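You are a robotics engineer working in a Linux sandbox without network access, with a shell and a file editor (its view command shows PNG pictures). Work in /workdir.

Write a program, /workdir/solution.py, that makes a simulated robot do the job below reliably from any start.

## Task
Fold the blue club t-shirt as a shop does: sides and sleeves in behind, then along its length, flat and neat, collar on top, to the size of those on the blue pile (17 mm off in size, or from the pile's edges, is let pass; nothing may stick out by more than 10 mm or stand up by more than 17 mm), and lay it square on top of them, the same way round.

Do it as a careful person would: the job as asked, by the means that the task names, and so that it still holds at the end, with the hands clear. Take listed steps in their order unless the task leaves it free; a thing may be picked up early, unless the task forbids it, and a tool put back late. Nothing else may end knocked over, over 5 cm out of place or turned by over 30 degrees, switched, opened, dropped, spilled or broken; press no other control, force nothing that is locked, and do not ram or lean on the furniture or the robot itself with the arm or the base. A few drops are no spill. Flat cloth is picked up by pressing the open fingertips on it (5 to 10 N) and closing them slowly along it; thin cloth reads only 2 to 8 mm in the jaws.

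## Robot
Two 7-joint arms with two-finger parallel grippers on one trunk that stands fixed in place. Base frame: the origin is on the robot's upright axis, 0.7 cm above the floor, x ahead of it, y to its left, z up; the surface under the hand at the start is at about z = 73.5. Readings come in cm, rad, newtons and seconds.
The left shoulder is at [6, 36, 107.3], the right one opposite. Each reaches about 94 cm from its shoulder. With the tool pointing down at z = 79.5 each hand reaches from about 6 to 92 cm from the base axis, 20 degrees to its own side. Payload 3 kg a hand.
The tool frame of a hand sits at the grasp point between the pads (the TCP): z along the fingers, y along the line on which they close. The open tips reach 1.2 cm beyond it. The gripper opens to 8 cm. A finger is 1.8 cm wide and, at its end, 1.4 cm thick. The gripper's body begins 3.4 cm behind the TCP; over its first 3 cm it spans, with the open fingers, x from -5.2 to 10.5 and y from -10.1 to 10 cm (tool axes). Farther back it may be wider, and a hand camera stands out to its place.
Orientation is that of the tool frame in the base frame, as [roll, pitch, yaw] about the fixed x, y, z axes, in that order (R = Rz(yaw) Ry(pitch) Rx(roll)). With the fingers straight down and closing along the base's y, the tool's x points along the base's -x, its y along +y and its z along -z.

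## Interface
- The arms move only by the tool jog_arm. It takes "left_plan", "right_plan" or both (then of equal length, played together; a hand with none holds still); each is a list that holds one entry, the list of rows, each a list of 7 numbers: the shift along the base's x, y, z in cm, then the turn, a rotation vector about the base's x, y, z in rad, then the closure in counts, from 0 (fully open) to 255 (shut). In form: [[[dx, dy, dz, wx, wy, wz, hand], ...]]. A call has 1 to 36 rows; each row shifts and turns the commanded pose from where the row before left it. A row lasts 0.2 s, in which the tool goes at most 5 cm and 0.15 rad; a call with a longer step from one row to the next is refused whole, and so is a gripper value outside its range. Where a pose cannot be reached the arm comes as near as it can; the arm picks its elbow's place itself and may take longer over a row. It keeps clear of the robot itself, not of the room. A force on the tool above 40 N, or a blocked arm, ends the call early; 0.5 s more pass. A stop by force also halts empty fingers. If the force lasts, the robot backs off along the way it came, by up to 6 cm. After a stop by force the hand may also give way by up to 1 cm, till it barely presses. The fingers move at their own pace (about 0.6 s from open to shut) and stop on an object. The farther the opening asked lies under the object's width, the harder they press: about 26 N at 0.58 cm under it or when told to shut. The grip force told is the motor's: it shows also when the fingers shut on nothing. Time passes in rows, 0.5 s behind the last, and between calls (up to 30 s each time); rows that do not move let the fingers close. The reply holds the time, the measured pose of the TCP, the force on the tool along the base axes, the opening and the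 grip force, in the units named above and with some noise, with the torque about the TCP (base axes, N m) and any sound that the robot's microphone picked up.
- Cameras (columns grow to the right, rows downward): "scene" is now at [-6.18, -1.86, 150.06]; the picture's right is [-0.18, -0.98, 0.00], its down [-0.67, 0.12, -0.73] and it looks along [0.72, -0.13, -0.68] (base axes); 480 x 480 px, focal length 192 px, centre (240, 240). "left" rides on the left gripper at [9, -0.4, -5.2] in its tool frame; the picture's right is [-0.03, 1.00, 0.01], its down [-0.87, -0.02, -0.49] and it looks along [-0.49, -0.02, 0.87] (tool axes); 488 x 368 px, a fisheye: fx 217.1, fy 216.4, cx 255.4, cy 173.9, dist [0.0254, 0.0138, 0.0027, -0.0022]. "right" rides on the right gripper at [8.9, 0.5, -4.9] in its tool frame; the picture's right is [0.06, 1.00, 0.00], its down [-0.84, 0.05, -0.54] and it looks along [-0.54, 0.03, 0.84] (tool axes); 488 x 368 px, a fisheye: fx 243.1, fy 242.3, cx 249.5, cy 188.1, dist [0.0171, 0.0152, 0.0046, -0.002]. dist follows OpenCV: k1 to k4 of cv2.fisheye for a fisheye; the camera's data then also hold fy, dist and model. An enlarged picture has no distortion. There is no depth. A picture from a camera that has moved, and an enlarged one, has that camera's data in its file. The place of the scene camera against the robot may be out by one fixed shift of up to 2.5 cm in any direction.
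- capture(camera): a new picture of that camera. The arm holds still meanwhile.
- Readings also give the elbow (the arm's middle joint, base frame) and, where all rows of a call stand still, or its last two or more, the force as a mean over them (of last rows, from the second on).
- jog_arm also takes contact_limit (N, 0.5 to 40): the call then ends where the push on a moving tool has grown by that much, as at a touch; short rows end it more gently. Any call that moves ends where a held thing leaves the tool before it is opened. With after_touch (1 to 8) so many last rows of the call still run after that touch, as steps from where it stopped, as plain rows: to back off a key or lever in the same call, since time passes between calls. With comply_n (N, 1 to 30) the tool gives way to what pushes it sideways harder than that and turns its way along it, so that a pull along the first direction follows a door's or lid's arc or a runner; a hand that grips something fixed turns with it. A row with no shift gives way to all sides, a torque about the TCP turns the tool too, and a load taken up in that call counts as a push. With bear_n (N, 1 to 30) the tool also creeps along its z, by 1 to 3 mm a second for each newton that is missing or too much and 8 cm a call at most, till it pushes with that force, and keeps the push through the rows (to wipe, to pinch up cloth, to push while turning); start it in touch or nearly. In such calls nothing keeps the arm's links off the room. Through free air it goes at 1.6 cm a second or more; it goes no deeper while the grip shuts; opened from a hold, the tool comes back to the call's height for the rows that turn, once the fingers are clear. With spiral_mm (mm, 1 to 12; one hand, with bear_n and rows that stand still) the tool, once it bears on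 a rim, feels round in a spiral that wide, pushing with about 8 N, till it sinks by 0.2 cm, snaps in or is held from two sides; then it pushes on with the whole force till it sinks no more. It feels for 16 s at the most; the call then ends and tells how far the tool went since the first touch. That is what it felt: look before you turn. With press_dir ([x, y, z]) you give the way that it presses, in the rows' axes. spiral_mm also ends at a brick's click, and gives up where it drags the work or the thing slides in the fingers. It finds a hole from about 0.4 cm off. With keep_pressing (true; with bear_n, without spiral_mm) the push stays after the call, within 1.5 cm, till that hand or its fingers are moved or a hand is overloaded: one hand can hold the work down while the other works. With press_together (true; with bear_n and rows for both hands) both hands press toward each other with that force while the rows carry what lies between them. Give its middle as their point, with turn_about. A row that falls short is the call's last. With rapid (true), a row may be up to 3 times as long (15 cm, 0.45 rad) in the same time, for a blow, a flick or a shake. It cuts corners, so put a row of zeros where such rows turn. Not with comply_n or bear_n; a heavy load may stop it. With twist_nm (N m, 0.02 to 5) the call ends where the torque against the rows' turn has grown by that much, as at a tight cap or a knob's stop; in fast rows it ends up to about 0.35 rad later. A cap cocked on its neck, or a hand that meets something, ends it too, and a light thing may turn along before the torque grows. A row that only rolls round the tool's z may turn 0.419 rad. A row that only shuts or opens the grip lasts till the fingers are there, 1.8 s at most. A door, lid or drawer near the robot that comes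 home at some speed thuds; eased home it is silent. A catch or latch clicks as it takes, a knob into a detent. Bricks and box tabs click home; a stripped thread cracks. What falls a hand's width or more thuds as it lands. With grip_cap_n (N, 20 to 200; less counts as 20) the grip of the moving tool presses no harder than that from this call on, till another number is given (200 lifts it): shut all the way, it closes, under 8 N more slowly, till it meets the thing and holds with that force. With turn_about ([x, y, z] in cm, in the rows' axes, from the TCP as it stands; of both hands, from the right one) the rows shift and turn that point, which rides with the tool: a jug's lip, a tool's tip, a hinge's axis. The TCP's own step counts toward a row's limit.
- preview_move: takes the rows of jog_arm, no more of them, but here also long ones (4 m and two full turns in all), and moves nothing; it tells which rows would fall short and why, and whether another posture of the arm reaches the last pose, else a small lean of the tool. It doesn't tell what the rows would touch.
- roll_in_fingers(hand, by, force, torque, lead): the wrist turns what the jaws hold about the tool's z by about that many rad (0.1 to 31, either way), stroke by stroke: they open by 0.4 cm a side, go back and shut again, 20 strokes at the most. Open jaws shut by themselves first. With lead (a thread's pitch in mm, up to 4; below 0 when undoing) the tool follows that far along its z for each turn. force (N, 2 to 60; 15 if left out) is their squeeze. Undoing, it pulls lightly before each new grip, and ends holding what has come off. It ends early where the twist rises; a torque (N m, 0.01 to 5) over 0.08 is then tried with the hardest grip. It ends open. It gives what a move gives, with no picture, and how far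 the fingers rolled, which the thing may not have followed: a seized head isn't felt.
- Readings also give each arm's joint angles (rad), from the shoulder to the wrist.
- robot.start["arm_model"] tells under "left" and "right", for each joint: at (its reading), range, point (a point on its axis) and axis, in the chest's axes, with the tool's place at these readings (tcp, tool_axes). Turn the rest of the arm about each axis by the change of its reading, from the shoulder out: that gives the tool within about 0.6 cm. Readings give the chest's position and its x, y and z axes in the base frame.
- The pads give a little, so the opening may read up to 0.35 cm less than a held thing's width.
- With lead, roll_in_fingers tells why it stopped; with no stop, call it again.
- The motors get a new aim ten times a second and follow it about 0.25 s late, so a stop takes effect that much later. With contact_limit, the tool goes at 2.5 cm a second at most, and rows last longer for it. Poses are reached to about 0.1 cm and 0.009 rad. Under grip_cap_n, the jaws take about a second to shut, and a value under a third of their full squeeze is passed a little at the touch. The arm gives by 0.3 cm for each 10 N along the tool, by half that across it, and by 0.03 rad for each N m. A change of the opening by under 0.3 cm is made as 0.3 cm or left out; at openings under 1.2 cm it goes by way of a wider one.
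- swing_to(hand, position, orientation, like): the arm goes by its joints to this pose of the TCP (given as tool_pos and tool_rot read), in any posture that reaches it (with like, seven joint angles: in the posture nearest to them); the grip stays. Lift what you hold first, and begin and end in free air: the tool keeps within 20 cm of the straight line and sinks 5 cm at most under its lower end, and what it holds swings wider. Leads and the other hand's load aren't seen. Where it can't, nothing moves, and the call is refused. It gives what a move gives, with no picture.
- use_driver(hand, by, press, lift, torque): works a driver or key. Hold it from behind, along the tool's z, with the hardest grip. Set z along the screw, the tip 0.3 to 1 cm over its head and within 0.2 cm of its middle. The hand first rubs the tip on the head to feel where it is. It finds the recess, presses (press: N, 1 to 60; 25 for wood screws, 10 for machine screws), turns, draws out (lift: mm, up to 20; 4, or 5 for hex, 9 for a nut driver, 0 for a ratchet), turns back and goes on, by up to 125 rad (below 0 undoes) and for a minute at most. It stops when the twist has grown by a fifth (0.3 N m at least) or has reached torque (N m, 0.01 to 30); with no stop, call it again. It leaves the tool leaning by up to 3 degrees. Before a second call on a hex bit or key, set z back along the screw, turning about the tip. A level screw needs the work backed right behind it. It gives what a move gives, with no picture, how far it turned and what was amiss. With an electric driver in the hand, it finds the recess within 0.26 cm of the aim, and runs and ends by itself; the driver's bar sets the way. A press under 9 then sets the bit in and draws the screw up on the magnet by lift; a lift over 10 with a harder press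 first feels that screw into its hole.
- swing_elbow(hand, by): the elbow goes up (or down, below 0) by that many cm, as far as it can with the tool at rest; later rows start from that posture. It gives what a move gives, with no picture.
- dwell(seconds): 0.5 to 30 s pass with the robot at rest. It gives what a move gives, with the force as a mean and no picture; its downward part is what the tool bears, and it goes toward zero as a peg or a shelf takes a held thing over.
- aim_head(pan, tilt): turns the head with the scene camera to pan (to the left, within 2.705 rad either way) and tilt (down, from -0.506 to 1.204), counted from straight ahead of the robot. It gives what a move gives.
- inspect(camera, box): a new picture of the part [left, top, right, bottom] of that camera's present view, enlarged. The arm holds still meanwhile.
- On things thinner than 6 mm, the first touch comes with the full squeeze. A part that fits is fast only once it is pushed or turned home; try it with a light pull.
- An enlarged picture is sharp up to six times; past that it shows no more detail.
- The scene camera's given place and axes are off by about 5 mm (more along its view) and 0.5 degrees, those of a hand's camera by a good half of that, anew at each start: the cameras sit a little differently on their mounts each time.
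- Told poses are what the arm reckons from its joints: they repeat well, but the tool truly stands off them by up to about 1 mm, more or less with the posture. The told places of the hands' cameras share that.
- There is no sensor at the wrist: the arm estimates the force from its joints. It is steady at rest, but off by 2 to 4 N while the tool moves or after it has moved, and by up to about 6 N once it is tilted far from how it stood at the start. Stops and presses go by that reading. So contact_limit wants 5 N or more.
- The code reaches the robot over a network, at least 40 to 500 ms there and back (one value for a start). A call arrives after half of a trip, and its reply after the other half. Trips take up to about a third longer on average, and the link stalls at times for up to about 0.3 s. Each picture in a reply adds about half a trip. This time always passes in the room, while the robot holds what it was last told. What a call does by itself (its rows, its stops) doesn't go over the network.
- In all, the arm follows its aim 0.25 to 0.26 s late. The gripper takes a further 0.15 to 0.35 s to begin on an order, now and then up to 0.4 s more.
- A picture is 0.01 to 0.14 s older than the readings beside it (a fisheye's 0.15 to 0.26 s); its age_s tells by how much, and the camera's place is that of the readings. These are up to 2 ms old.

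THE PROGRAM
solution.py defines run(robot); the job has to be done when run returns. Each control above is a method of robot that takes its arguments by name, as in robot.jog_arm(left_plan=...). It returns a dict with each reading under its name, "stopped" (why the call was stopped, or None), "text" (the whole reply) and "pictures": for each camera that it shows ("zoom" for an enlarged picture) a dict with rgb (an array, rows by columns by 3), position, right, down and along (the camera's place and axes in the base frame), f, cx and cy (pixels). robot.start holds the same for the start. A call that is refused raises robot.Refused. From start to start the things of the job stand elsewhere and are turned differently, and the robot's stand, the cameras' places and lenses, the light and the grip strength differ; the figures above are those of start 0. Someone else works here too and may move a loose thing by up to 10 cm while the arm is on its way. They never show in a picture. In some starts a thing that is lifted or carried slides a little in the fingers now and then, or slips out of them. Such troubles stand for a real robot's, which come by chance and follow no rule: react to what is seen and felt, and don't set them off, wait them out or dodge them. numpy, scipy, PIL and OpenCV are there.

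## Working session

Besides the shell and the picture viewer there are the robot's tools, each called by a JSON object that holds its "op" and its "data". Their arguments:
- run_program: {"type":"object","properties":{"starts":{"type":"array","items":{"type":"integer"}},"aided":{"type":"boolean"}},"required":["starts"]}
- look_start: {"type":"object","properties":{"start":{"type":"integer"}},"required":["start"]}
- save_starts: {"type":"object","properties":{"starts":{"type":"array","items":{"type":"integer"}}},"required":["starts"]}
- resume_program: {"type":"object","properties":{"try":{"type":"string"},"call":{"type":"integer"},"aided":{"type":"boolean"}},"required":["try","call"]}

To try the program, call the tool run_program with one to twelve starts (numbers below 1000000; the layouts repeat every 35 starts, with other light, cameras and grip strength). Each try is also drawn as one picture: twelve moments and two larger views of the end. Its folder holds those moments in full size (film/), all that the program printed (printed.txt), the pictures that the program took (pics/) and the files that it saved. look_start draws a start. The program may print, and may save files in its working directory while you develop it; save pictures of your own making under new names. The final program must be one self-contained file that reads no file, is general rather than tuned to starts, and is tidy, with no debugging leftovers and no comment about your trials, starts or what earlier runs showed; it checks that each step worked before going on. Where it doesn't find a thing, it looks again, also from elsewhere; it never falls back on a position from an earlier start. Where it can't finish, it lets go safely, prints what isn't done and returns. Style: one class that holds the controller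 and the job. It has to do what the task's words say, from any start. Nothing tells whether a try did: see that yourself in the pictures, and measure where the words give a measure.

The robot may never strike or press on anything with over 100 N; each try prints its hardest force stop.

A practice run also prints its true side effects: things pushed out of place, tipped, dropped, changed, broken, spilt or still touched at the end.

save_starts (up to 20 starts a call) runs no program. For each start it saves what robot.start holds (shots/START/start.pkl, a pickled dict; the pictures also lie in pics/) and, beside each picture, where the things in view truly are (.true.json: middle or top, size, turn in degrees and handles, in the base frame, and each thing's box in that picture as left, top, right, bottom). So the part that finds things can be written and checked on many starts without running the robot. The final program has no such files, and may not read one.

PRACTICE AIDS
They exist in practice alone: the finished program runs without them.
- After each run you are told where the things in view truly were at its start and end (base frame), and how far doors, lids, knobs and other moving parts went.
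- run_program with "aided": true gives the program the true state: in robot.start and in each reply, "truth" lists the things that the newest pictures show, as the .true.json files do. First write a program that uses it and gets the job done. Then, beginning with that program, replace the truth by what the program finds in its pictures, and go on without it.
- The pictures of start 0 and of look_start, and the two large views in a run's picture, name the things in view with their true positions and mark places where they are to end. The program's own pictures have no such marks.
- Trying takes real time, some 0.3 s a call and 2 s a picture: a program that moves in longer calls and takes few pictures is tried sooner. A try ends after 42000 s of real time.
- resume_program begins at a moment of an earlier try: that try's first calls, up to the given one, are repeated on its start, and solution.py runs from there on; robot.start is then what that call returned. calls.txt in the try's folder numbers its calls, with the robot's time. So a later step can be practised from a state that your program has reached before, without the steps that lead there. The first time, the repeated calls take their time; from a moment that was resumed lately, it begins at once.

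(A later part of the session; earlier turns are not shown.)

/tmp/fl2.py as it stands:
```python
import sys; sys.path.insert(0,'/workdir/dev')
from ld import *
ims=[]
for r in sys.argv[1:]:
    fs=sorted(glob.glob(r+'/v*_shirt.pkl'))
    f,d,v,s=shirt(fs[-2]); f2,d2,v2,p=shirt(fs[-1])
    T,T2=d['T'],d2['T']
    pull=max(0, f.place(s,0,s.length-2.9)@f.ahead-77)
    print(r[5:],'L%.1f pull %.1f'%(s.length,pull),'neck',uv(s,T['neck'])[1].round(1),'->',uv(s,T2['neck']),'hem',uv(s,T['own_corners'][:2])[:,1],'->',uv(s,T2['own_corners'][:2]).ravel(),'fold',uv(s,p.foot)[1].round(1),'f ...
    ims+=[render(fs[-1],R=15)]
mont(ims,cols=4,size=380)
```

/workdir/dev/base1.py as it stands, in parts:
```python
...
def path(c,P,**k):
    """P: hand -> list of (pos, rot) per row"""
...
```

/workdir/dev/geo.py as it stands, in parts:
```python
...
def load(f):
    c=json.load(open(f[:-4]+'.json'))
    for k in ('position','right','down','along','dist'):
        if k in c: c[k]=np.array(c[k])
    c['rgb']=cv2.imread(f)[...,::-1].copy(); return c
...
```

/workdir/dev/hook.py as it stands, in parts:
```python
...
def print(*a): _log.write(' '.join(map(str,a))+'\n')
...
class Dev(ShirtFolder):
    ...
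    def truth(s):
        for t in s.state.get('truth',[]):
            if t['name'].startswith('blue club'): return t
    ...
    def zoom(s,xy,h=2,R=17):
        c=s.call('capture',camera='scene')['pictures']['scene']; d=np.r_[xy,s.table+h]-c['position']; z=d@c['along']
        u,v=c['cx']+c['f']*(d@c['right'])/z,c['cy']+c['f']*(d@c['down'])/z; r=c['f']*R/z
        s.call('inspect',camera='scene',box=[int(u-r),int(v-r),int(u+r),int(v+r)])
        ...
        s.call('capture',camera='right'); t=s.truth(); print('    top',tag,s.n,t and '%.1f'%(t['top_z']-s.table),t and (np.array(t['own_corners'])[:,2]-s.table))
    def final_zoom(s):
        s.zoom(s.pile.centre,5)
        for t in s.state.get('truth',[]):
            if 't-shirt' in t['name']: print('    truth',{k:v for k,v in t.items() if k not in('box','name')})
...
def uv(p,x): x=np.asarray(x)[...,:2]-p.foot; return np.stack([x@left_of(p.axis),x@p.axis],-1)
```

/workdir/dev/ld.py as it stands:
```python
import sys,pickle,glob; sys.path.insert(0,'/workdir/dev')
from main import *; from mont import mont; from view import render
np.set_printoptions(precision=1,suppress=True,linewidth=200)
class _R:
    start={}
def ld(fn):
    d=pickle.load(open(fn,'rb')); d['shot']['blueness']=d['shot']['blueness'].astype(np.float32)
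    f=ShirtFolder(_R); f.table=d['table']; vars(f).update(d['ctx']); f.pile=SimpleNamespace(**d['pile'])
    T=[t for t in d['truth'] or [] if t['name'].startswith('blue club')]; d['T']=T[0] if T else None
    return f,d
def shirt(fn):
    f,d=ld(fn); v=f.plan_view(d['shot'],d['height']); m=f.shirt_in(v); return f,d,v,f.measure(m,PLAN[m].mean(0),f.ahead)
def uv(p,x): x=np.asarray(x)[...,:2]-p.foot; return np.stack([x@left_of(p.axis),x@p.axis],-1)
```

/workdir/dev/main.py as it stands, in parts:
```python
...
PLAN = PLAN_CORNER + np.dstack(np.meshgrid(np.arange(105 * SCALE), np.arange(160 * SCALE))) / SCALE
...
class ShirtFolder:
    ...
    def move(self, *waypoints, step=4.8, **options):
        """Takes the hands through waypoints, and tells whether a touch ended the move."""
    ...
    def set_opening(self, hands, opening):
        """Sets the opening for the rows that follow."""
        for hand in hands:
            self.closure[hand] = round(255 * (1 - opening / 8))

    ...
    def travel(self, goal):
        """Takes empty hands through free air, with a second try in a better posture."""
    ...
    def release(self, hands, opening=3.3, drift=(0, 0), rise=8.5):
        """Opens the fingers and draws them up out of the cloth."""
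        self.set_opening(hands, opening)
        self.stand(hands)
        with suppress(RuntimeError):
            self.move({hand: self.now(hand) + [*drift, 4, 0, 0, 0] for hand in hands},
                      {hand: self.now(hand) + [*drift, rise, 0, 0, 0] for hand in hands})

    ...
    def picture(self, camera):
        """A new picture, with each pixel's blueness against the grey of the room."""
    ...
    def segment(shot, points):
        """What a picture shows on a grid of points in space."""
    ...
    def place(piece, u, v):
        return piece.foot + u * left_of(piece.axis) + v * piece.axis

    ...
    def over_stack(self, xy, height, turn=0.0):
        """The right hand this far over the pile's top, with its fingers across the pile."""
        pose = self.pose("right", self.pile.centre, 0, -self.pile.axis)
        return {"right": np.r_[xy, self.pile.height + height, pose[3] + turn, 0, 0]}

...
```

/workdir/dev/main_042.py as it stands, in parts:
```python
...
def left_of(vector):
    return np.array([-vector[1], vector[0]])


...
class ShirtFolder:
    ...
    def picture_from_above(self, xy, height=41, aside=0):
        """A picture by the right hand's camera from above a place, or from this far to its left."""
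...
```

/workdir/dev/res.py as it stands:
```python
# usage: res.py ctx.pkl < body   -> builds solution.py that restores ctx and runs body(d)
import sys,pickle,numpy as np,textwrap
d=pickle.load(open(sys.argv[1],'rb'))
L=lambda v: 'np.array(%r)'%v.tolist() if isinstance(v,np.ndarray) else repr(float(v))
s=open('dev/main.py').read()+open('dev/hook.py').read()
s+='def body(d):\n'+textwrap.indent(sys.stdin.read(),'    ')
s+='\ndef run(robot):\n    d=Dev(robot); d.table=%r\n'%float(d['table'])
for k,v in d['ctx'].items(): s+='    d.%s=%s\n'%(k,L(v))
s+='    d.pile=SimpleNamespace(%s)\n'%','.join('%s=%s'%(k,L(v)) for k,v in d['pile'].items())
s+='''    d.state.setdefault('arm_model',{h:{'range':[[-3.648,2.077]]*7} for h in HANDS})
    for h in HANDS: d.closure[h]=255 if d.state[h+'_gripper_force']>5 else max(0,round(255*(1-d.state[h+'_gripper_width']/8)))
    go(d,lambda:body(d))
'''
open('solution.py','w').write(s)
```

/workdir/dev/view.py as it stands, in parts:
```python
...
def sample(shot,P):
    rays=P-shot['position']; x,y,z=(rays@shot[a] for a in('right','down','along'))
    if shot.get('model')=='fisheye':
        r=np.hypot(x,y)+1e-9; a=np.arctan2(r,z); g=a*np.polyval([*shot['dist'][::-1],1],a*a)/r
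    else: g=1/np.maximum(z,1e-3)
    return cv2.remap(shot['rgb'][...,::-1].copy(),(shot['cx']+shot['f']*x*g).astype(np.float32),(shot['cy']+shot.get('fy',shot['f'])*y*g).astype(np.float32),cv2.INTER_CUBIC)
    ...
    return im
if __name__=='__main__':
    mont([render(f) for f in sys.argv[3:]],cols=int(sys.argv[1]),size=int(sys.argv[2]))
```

View /tmp/m.png

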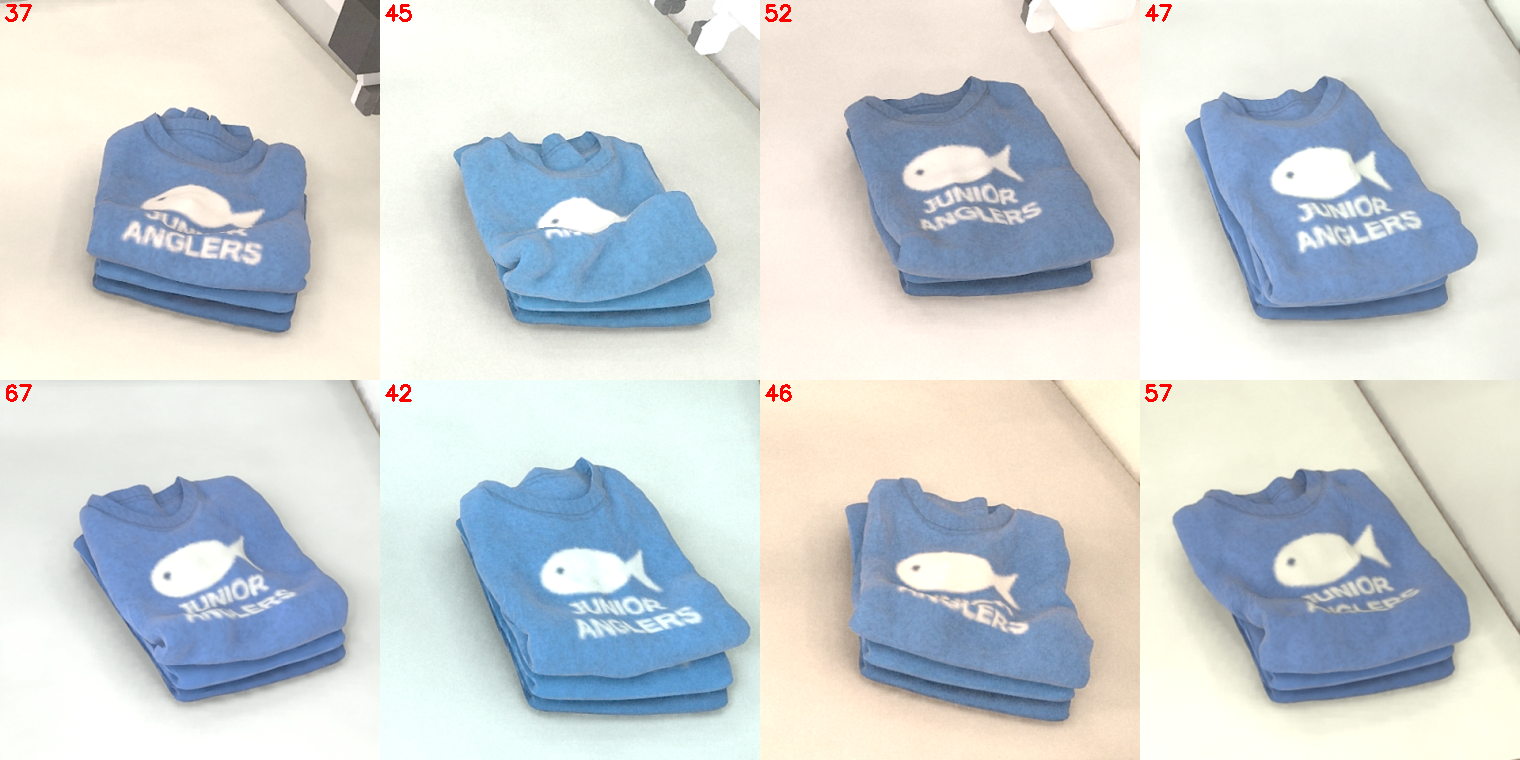

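```bash
cd /workdir
cat > dev/hm.py <<'E'
# hm.py ctx.pkl run  -> height maps from hm_*.pkl (lists of shots) -> /tmp/m.png
import sys; sys.path.insert(0,'/workdir/dev')
from ld import *
from view import sample
def heights(shots,pile,table,lo=2.5,hi=10.5):
    S=8; V,U=np.meshgrid(np.arange(25,-3,-1/S),np.arange(12,-12,-1/S),indexing='ij')
    P=pile.foot+U[...,None]*left_of(pile.axis)+V[...,None]*pile.axis; hs=np.arange(lo,hi,0.1); C=[]; cols=[]
    for h in hs:
        ims=[sample(s,np.dstack([P,U*0+table+h])).astype(np.float32) for s in shots]; cols.append(np.mean(ims,0))
        g=[np.log(i.sum(2)+10) for i in ims]; g=[cv2.GaussianBlur(x,(0,0),0.8)-cv2.GaussianBlur(x,(0,0),3) for x in g]
        g=np.array([x/np.sqrt(cv2.GaussianBlur(x*x,(0,0),3)+1e-5) for x in g]); n=len(g)
        C.append(cv2.GaussianBlur((g.sum(0)**2-(g**2).sum(0))/n/(n-1),(0,0),4))
    C=np.array(C); k=C.argmax(0); k=ndimage.median_filter(k,7); q=np.take_along_axis(C,k[None],0)[0]; col=np.take_along_axis(np.array(cols),k[None,...,None],0)[0]
    H=hs[k]; b=np.log((col[...,0]+6)/(col[...,2]+6)); m=ndimage.binary_fill_holes(b>np.percentile(b,8)+.36); m=ndimage.binary_erosion(m,iterations=4)&(q>0.15)
    return H,m,col,U,V,q
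def draw(H,m,col,U,V,q,tag,base=4.5):
    im=cv2.applyColorMap(np.uint8(np.clip((H-base)/3.5,0,1)*255),cv2.COLORMAP_JET); im[~m]=60
    c=np.uint8(255*(col/np.percentile(col,95)).clip(0,1)**.7); out=cv2.resize(np.vstack([c,im]),None,fx=1.4,fy=1.4)
    cv2.putText(out,tag,(3,16),0,.55,(0,0,255),2); return out
if __name__=='__main__':
    f,d=ld(sys.argv[1]); ims=[]
    for fn in [x for r in sys.argv[2:] for x in sorted(glob.glob(r+'/hm_*.pkl'))]:
        r=heights(pickle.load(open(fn,'rb')),f.pile,f.table); H,m,_,U,V,q=r; tag=fn[5:8]+fn.split('hm_')[1][2:-4]
        print(tag,'med %.1f p99 %.1f'%(np.median(H[m]),np.percentile(H[m],99)),'along',np.array([np.median(H[m&(abs(V-v)<1)&(abs(U)<7)]) if (m&(abs(V-v)<1)&(abs(U)<7)).any() else 0 for v in range(1,22,2)]))
        ims.append(draw(*r,tag))
    cv2.imwrite('/tmp/m.png',np.hstack(ims))
E
python3 - <<'E'
s=open('/workdir/dev/hook.py').read()
s=s.replace("    def final_zoom(s):","""    def hm(s,tag):
        shots=[]
        for dx,dy in((0,-3),(0,9),(8,3)):
            c=s.picture_from_above(s.pile.centre+[dx,0],22,dy); shots.append({k:v for k,v in c.items() if k not in('blueness','brightness','gripper')})
        s.nh=getattr(s,'nh',0)+1; pickle.dump(shots,open('hm_%02d_%s.pkl'%(s.nh,tag),'wb')); t=s.truth()
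        if t: print('    hm',tag,s.n,'top %.1f'%(t['top_z']-s.table),'neck',uv(s.pile,t['neck']),'hem',uv(s.pile,t['own_corners'][:2])[:,1],'foldc',np.sort(uv(s.pile,t['corners'])[:,1])[:2])
    def final_zoom(s):""")
open('/workdir/dev/hook.py','w').write(s)
E
sed -n '/^carry_to_pile/,/^square_up/p' runs/042_start46/log.txt | cut -c1-120; grep -E "^1(3[0-9]) " runs/042_start46/arm.txt | cut -d'|' -f1,2 | sed 's/wall.*|//' | cut -c1-70; ls runs/042_start46/*.pkl | tail -3;  for s in 37 45 52 47 67 42 57; do sed -n '/^carry_to_pile/,$p' runs/042_start$s/log.txt | grep -E "pile 1|pile 2|pinch|over:" | grep -oE " h[0-9.]+ |[0-9.]+\] lean.* w[0-9.]+|hang.*" | tr '\n' ' '; echo; done
```

```text
carry_to_pile n123 t294 real1199
    pile 125 c[ 56.1 -48.1] a-13.2 L21.7 W18.3 h3.16 e[ 54.9 -47.1] ea-12.9
    look 127 c[69.4 -6. ] a-3.3 L21.3 W17.8 area 367 flat/sl 0 0.648 0.672 off -2.7 open 0.26 top 3.7
    pinch 132 diff 0.01 r [62.5 -5.6  1.7] lean0.23 F14 w0.77 dt 11.7
    over: emblem moved [-0.3 -0.1] hang [17.  15.8 17. ]
pat_flat n137 t328 real1598
square_up n140 t345 real1741
130 jog_a t307.4  [62.  -5.6  2.8  1.5  0.2 -0. ] e[ 31. -27. 127.] q[
131 jog_a t309.3  [62.  -5.7  2.3  1.5  0.2 -0. ] e[ 31. -27. 126.] q[
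132 jog_a t312.6  [62.5 -5.6  1.7  1.5  0.2 -0. ] e[ 31. -26. 126.] q[
133 jog_a t320.7  [ 69.4 -51.3  25.1  -1.8   0.    0. ] e[ 25. -39. 13
135 jog_a t324.8  [ 50.9 -47.    6.   -1.8   0.3  -0.1] e[ 23. -41. 13
136 jog_a t326.8  [ 50.9 -46.9   5.9  -1.8   0.3  -0.1] e[ 23. -41. 13
137 jog_a t328.1  [ 48.9 -46.5  11.9  -1.8   0.3  -0.1] e[ 16. -38. 13
138 jog_a t331.4  [ 56.1 -48.1  17.1  -0.2  -0.   -0. ] e[ 18. -39. 13
139 jog_a t339.7  [ 54.  -44.6  10.2  -0.2   0.   -0. ] e[ 21. -38. 13
runs/042_start46/v14_shirt.pkl
runs/042_start46/v15_over.pkl
runs/042_start46/v16_stack.pkl
 h2.99  1.8] lean0.23 F12 w1.01 hang [14.1 17.1 18.2] 
 h3.14  1.9] lean0.23 F12 w1.10 hang [15.7 17.9 16.1] 
 h3.10  1.7] lean0.23 F12 w0.89 hang [17.5 16.6 15.7] 
 h3.80  1.9] lean0.23 F12 w0.87 hang [17.4 15.9 16.5] 
 h2.37  1.7] lean0.23 F12 w0.82 hang [17.3 18.6 16.5] 
 h3.52  1.8] lean0.23 F12 w0.78 hang [18.9 21.1 18. ] 
 h2.89  1.5] lean0.23 F12 w0.84 hang [17.8 16.5 16. ] 
```

```bash
cd /workdir && python3 dev/res.py runs/042_start46/v16_stack.pkl <<'E'
pile=d.pile
d.zoom(d.place(pile,0,6),6,12)
d.release(["right"], 4.8, -2 * pile.axis, rise=6)
d.set_opening(["right"],8)
d.hm('released')
def pats(spots,h):
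    d.travel(d.over_stack(pile.centre,14))
    d.move(*(d.over_stack(d.place(pile,u,v),z-pile.height) for u,v in spots for z in (10.5,h+.8,h,h,10.5)))
pats([(0,2)],6.4); d.hm('pat2')
pats([(0,4.5),(3,3),(-3,3)],6.4); d.hm('pat4')
pats([(0,12),(0,17),(3,14),(-3,14)],6.4); d.hm('patfar')
E
```

```text
(no output)
```

{"op": "resume_program", "data": {"try": "042_start46", "call": 135, "aided": true}}

```text
start 46: the program ran to its end; ended at 397 s after 36 calls; force stops 0; side effects: none; picture: runs/043_start46/film.png
truly, at the start (base frame, cm): blue club t-shirt middle [54.6, -17.0, 77.8], its own corners (two of the hem, then the upper outer ends) [[56.4, -17.3, 75.3], [52.0, -12.3, 75.3], [49.1, -9.2, 75.7], [62.5, -22.8, 75.3]], the middle of its top edge [52.2, -5.7, 75.3], 24% lying open; folded club t-shirt middle [56.0, -48.3, 78.2]; folded club t-shirt middle [55.3, -48.8, 76.2]; green cleaner bottle middle [65.6, 36.8, 79.8], turned -137.0 degrees; pink leader spool middle [55.5, 36.3, 77.1], turned -104.0 degrees; red spare spool middle [44.3, 33.1, 77.1], turned -95.0 degrees; white swab tube middle [61.5, 41.7, 78.8], turned -70.0 degrees; blue washer tub middle [36.1, 27.9, 77.2], turned -44.0 degrees; purple wax stick middle [47.2, 41.2, 78.0], turned -56.0 degrees; yellow grease jar middle [40.9, 39.7, 77.2], turned -101.0 degrees; amber oil dropper middle [53.8, 46.4, 79.4], turned -40.0 degrees
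truly, at the end (base frame, cm): blue club t-shirt middle [55.7, -48.1, 80.3], its own corners (two of the hem, then the upper outer ends) [[63.6, -50.6, 79.5], [63.6, -54.0, 79.7], [57.8, -45.3, 79.9], [57.0, -47.4, 80.3]], the middle of its top edge [66.1, -52.6, 79.7], 25% lying open; folded club t-shirt middle [56.0, -48.3, 78.1]; folded club t-shirt middle [55.3, -48.8, 76.1]; green cleaner bottle middle [65.6, 36.8, 79.8], turned -137.0 degrees; pink leader spool middle [55.5, 36.3, 77.1], turned -104.0 degrees; white swab tube middle [61.5, 41.7, 78.8], turned -70.0 degrees; purple wax stick middle [47.2, 41.2, 78.0], turned -56.0 degrees; red spare spool middle [44.3, 33.1, 77.1], turned -95.0 degrees; amber oil dropper middle [53.8, 46.4, 79.4], turned -40.0 degrees; yellow grease jar middle [40.9, 39.7, 77.2], turned -101.0 degrees; blue washer tub middle [36.1, 27.9, 77.2], turned -44.0 degrees; orange bearing carton middle [32.1, 42.2, 77.3], turned -101.0 degrees
```

```bash
cd /workdir && grep -v "truth {" runs/043_start46/log.txt | cut -c1-130; time python3 dev/hm.py runs/042_start46/v16_stack.pkl runs/043_start46
```

```text
    hm released 10 top 9.6 neck [-2.1 21.5] hem [18.4 19.4] foldc [2.4 3.9]
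    hm pat2 18 top 8.6 neck [-2.1 21.5] hem [18.4 19.4] foldc [1.7 3.2]
    hm pat4 26 top 8.3 neck [-2.1 21.5] hem [18.4 19.4] foldc [1.2 2.8]
    hm patfar 34 top 7.3 neck [-2.1 21.6] hem [18.7 19.5] foldc [1.  2.8]
end n34 t395 real159
043_released med 6.9 p99 9.6 along [3.8 7.4 7.6 7.3 7.2 7.6 7.3 7.5 7.2 6.7 6.2]
043_pat2 med 6.6 p99 8.3 along [4.1 6.1 6.6 6.7 6.8 7.2 7.3 7.2 6.9 6.6 6.2]
043_pat4 med 6.4 p99 8.5 along [4.8 6.  6.2 6.2 6.5 7.2 7.6 7.4 7.1 6.8 6.1]
043_patfar med 6.2 p99 7.3 along [4.8 6.  6.3 6.2 6.1 6.5 6.3 6.4 6.7 6.3 6. ]
real	0m5.915s
user	0m5.546s
sys	0m0.307s
```

View /tmp/m.png

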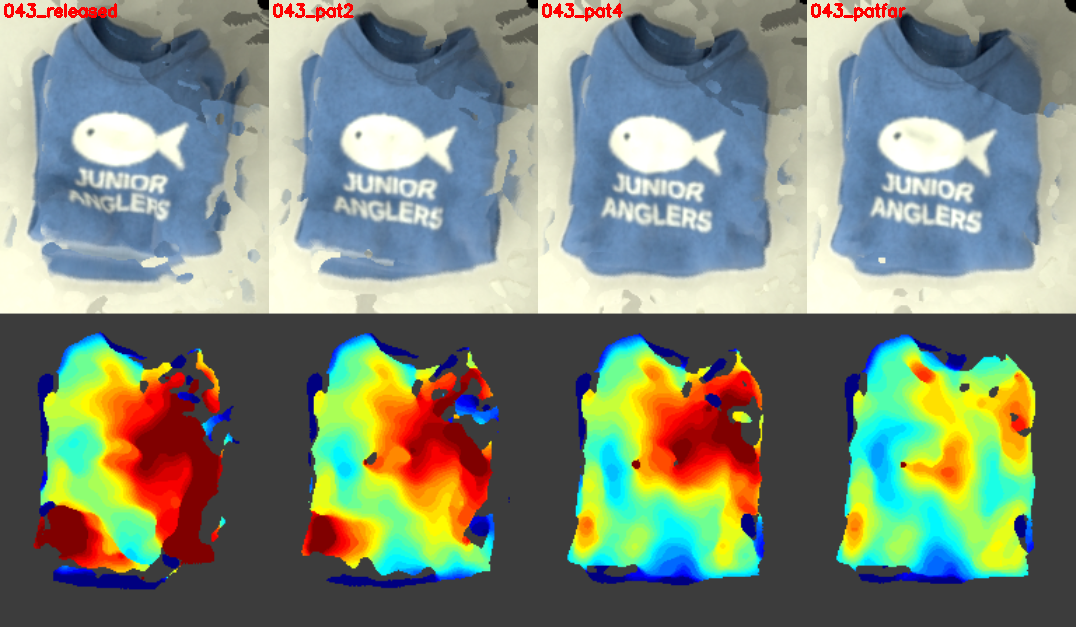

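```bash
cd /workdir; python3 /tmp/fl2.py runs/042_start{37,45,52,47,67,42,46,57} | sed 's/grips.*//'; for s in 37 45 52 47 67 42 46 57; do sed -n '/^fold_length/,/^carry/p' runs/042_start$s/log.txt | grep -E "pinch" | tail -1| grep -oE "w0[0-9.]+" | tr '\n' ' '; echo -n '; '; done
```

```text
042_start37 L43.2 pull 11.3 neck 41.8 -> [-0.7 29.3] hem [ 0.8 -0.4] -> [-3.7 32.   3.3 33.2] fold 11.1 far 33.2 
042_start45 L42.3 pull 0.0 neck 40.5 -> [ 0.2 40. ] hem [-0.4 -0.5] -> [-3.6 43.   1.5 42.6] fold 21.9 far 43.4 
042_start52 L43.1 pull 3.3 neck 42.1 -> [-1.9 37.6] hem [0.6 1.1] -> [-0.  39.3  1.2 38.1] fold 18.2 far 39.7 
042_start47 L43.7 pull 1.6 neck 42.5 -> [-0.2 39.4] hem [1.8 1.3] -> [-1.5 39.9  2.4 39.9] fold 19.0 far 40.4 
042_start67 L43.1 pull 2.6 neck 42.2 -> [-2.6 39.3] hem [-0.   1.2] -> [ 0.  40.2  1.5 39. ] fold 19.4 far 41.0 
042_start42 L43.4 pull 0.6 neck 42.2 -> [-0.7 40.3] hem [0.7 2.7] -> [-3.6 41.6  2.6 40.4] fold 20.4 far 42.1 
042_start46 L43.1 pull 0.0 neck 42.1 -> [-1.1 41.1] hem [1.8 1.3] -> [-0.7 41.1  1.9 41.8] fold 21.3 far 42.5 
042_start57 L42.9 pull 2.9 neck 41.8 -> [-2.  38.3] hem [1.4 1.6] -> [-5.9 37.9  0.8 37.5] fold 18.0 far 39.8 
w0.44 ; w0.55 w0.53 ; w0.30 w0.22 ; w0.22 w0.22 ; w0.30 w0.38 ; w0.34 w0.34 ; w0.31 w0.34 ; w0.25 w0.25 ; 
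```

View /tmp/m.png

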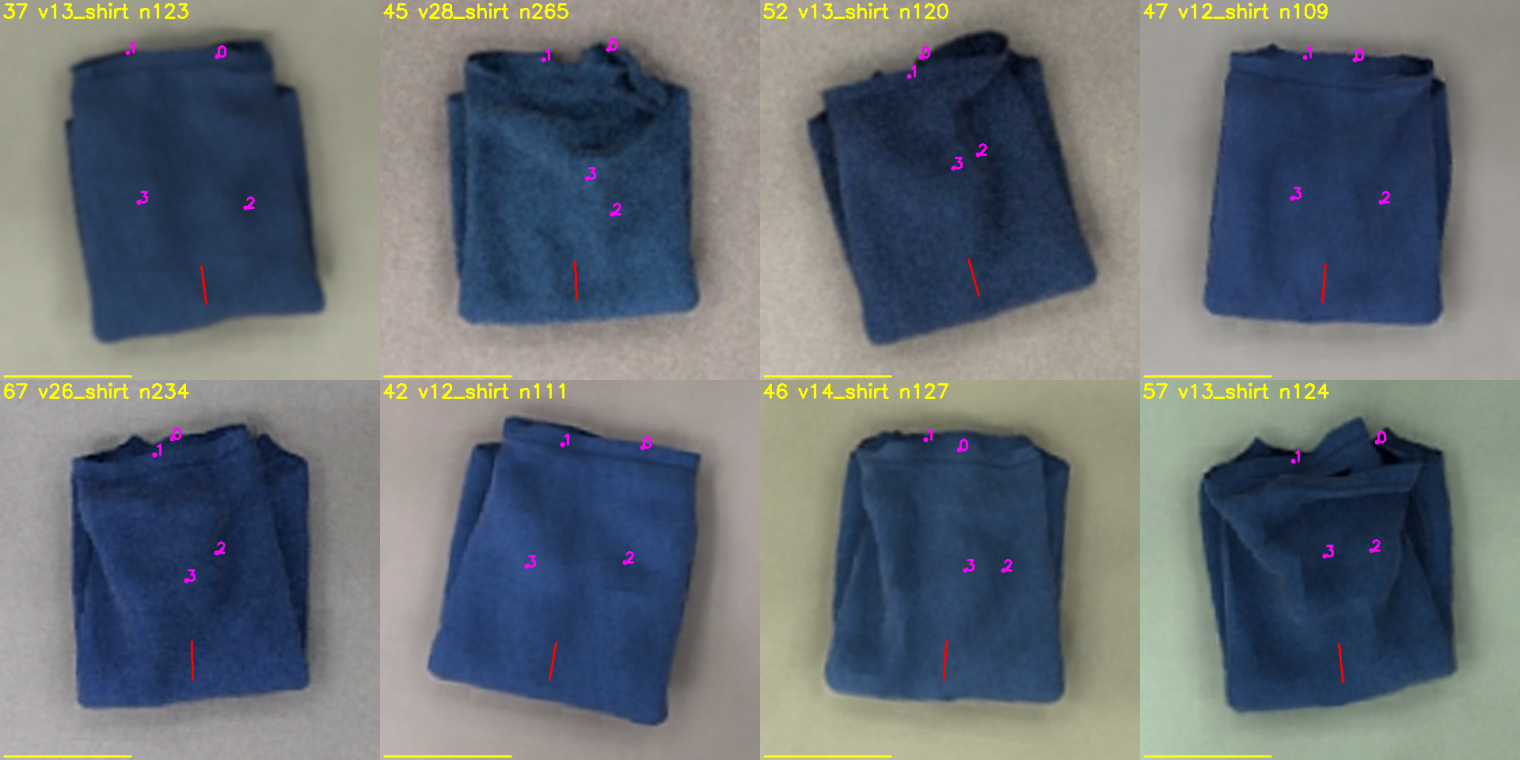

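```bash
cd /workdir && sed -n '/^fold_length/,/^carry/p' runs/042_start37/log.txt | grep pinch | cut -c1-130; cat > /tmp/rel.py <<'E'
import sys,time; sys.path.insert(0,'/workdir/dev')
from ld import *
def relief(self, shots, centre):
    window = ndimage.find_objects(np.int8(np.abs(PLAN - centre).max(axis=2) < 18))[0]
    grid = PLAN[window]
    levels, agreement, blue = np.arange(-1, 11, 0.1), [], []
    for level in levels:
        views = [self.segment(shot, np.dstack([grid, np.full(grid.shape[:2], self.table + level)])) for shot in shots]
        grains = [view.brightness - cv2.GaussianBlur(view.brightness, (0, 0), 2) for view in views]
        grain = sum(grain / np.sqrt(cv2.GaussianBlur(grain ** 2, (0, 0), 2) + 1e-5) for grain in grains)
        agreement.append(cv2.GaussianBlur(grain ** 2, (0, 0), 3))
        blue.append(np.all([view.cloth for view in views], axis=0))
    best = ndimage.median_filter(np.argmax(agreement, axis=0), 5)
    return levels[best], np.take_along_axis(np.array(blue), best[None], 0)[0], np.max(agreement,0)/len(shots)**2
def prep(f,s):
    f.call=lambda *a,**k:{'pictures':{'x':s}}; return f.picture('x')
f,d=ld(sys.argv[1]); ims=[]
for fn in sorted(glob.glob(sys.argv[2]+'/hm_*.pkl')):
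    t=time.time(); H,m,q=relief(f,[prep(f,s) for s in pickle.load(open(fn,'rb'))],f.pile.centre)
    print('%.1fs'%(time.time()-t),np.percentile(H[m],[5,50,99,100]),'table',np.percentile(H[~m],[10,25,50,75]),np.percentile(q[m],[1,10,50]).round(2)*10,np.percentile(q[~m],[10,50,90])*10)
    im=cv2.applyColorMap(np.uint8(np.clip((H+1)/10,0,1)*255),cv2.COLORMAP_JET); im2=im.copy(); im2[~m]=60
    ims.append(cv2.resize(np.vstack([x.transpose(1,0,2)[::-1,::-1] for x in(im,im2)]),None,fx=1.5,fy=1.5))
cv2.imwrite('/tmp/m.png',np.hstack(ims))
E
python3 /tmp/rel.py runs/042_start46/v16_stack.pkl runs/043_start46
```

```text
    pinch 115 diff 0.07 l [47.9  5.2  1.3] lean0.20 F5 w2.30 r [50.6 -7.5  1.7] lean0.21 F4 w0.44 dt 6.5
1.3s [0.6 6.5 9.5 9.9] table [-0.8 -0.   2.6  6.7] [2.7 3.3 5.3] [1.9 2.9 4.3]
1.2s [-0.5  6.4  8.2  9.5] table [-0.9  0.1  3.1  6.8] [2.6 3.3 5.2] [1.9 2.9 4.3]
1.3s [0.8 6.2 8.3 9.9] table [-0.8  0.1  2.5  5.9] [2.6 3.6 5.6] [1.9 2.9 4.2]
1.3s [-0.3  6.1  7.1  9.4] table [-0.8  0.1  2.7  6. ] [2.7 3.7 5.7] [2.  2.9 4.3]
```

View /tmp/m.png

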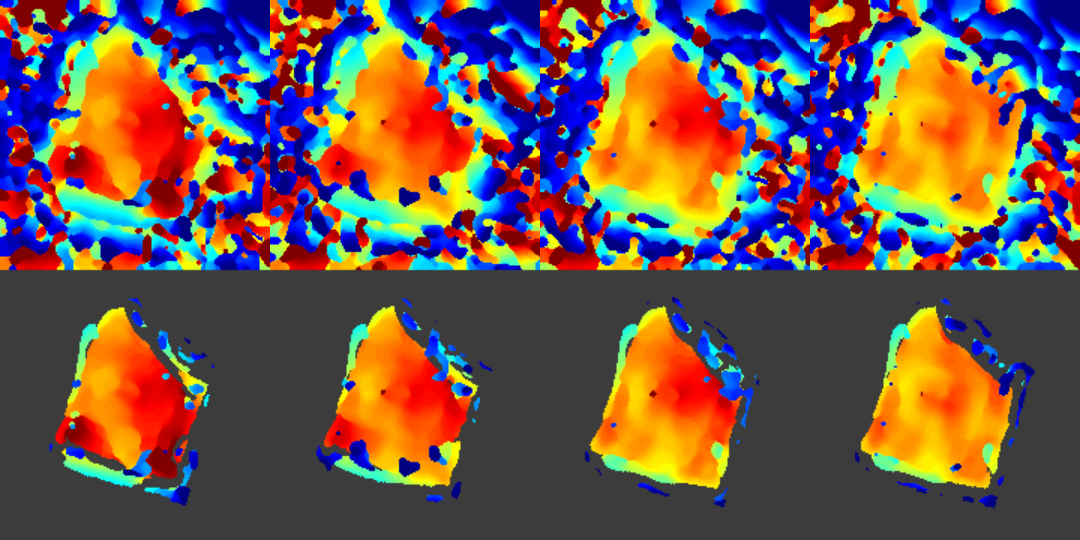

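```bash
cd /workdir && ls dev runs | head -150
```

```text
dev:
b2.py
base0.py
base1.py
brief.py
build.sh
elb.py
fk.py
geo.py
hm.py
hook.py
last.sh
lay.py
ld.py
logs.sh
main.py
main_021.py
main_031.py
main_039.py
main_042.py
mont.py
ov.py
p.py
q3.py
res.py
t1.py
t10.py
t11.py
t2.py
t3.py
t4.py
t5.py
t6.py
t7.py
t8.py
t9.py
tab.py
tv.py
view.py
z.py
zs.sh

runs:
003_start0
004_start0
004_start16
004_start33
004_start9
005_start0
005_start1
005_start13
005_start14
005_start15
005_start16
005_start24
005_start28
005_start4
005_start5
005_start6
005_start8
006_start15
007_start15
008_start15
009_start15
010_start15
011_start15
012_start15
013_start15
014_start15
015_start15
016_start15
017_start15
018_start10
018_start15
018_start7
019_start10
019_start15
019_start7
020_start15
021_start0
021_start17
021_start19
021_start2
021_start3
021_start6
022_start0
023_start0
024_start0
025_start0
026_start0
027_start0
028_start0
029_start0
030_start0
031_start17
031_start18
031_start19
031_start2
031_start23
031_start31
031_start5
031_start6
032_start5
033_start5
034_start5
035_start18
036_start18
037_start5
038_start5
039_start37
039_start38
039_start40
039_start45
039_start52
039_start58
039_start62
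039_start69
040_start62
041_start62
042_start37
042_start40
042_start42
042_start45
042_start46
042_start47
042_start52
042_start57
042_start61
042_start67
043_start46
```

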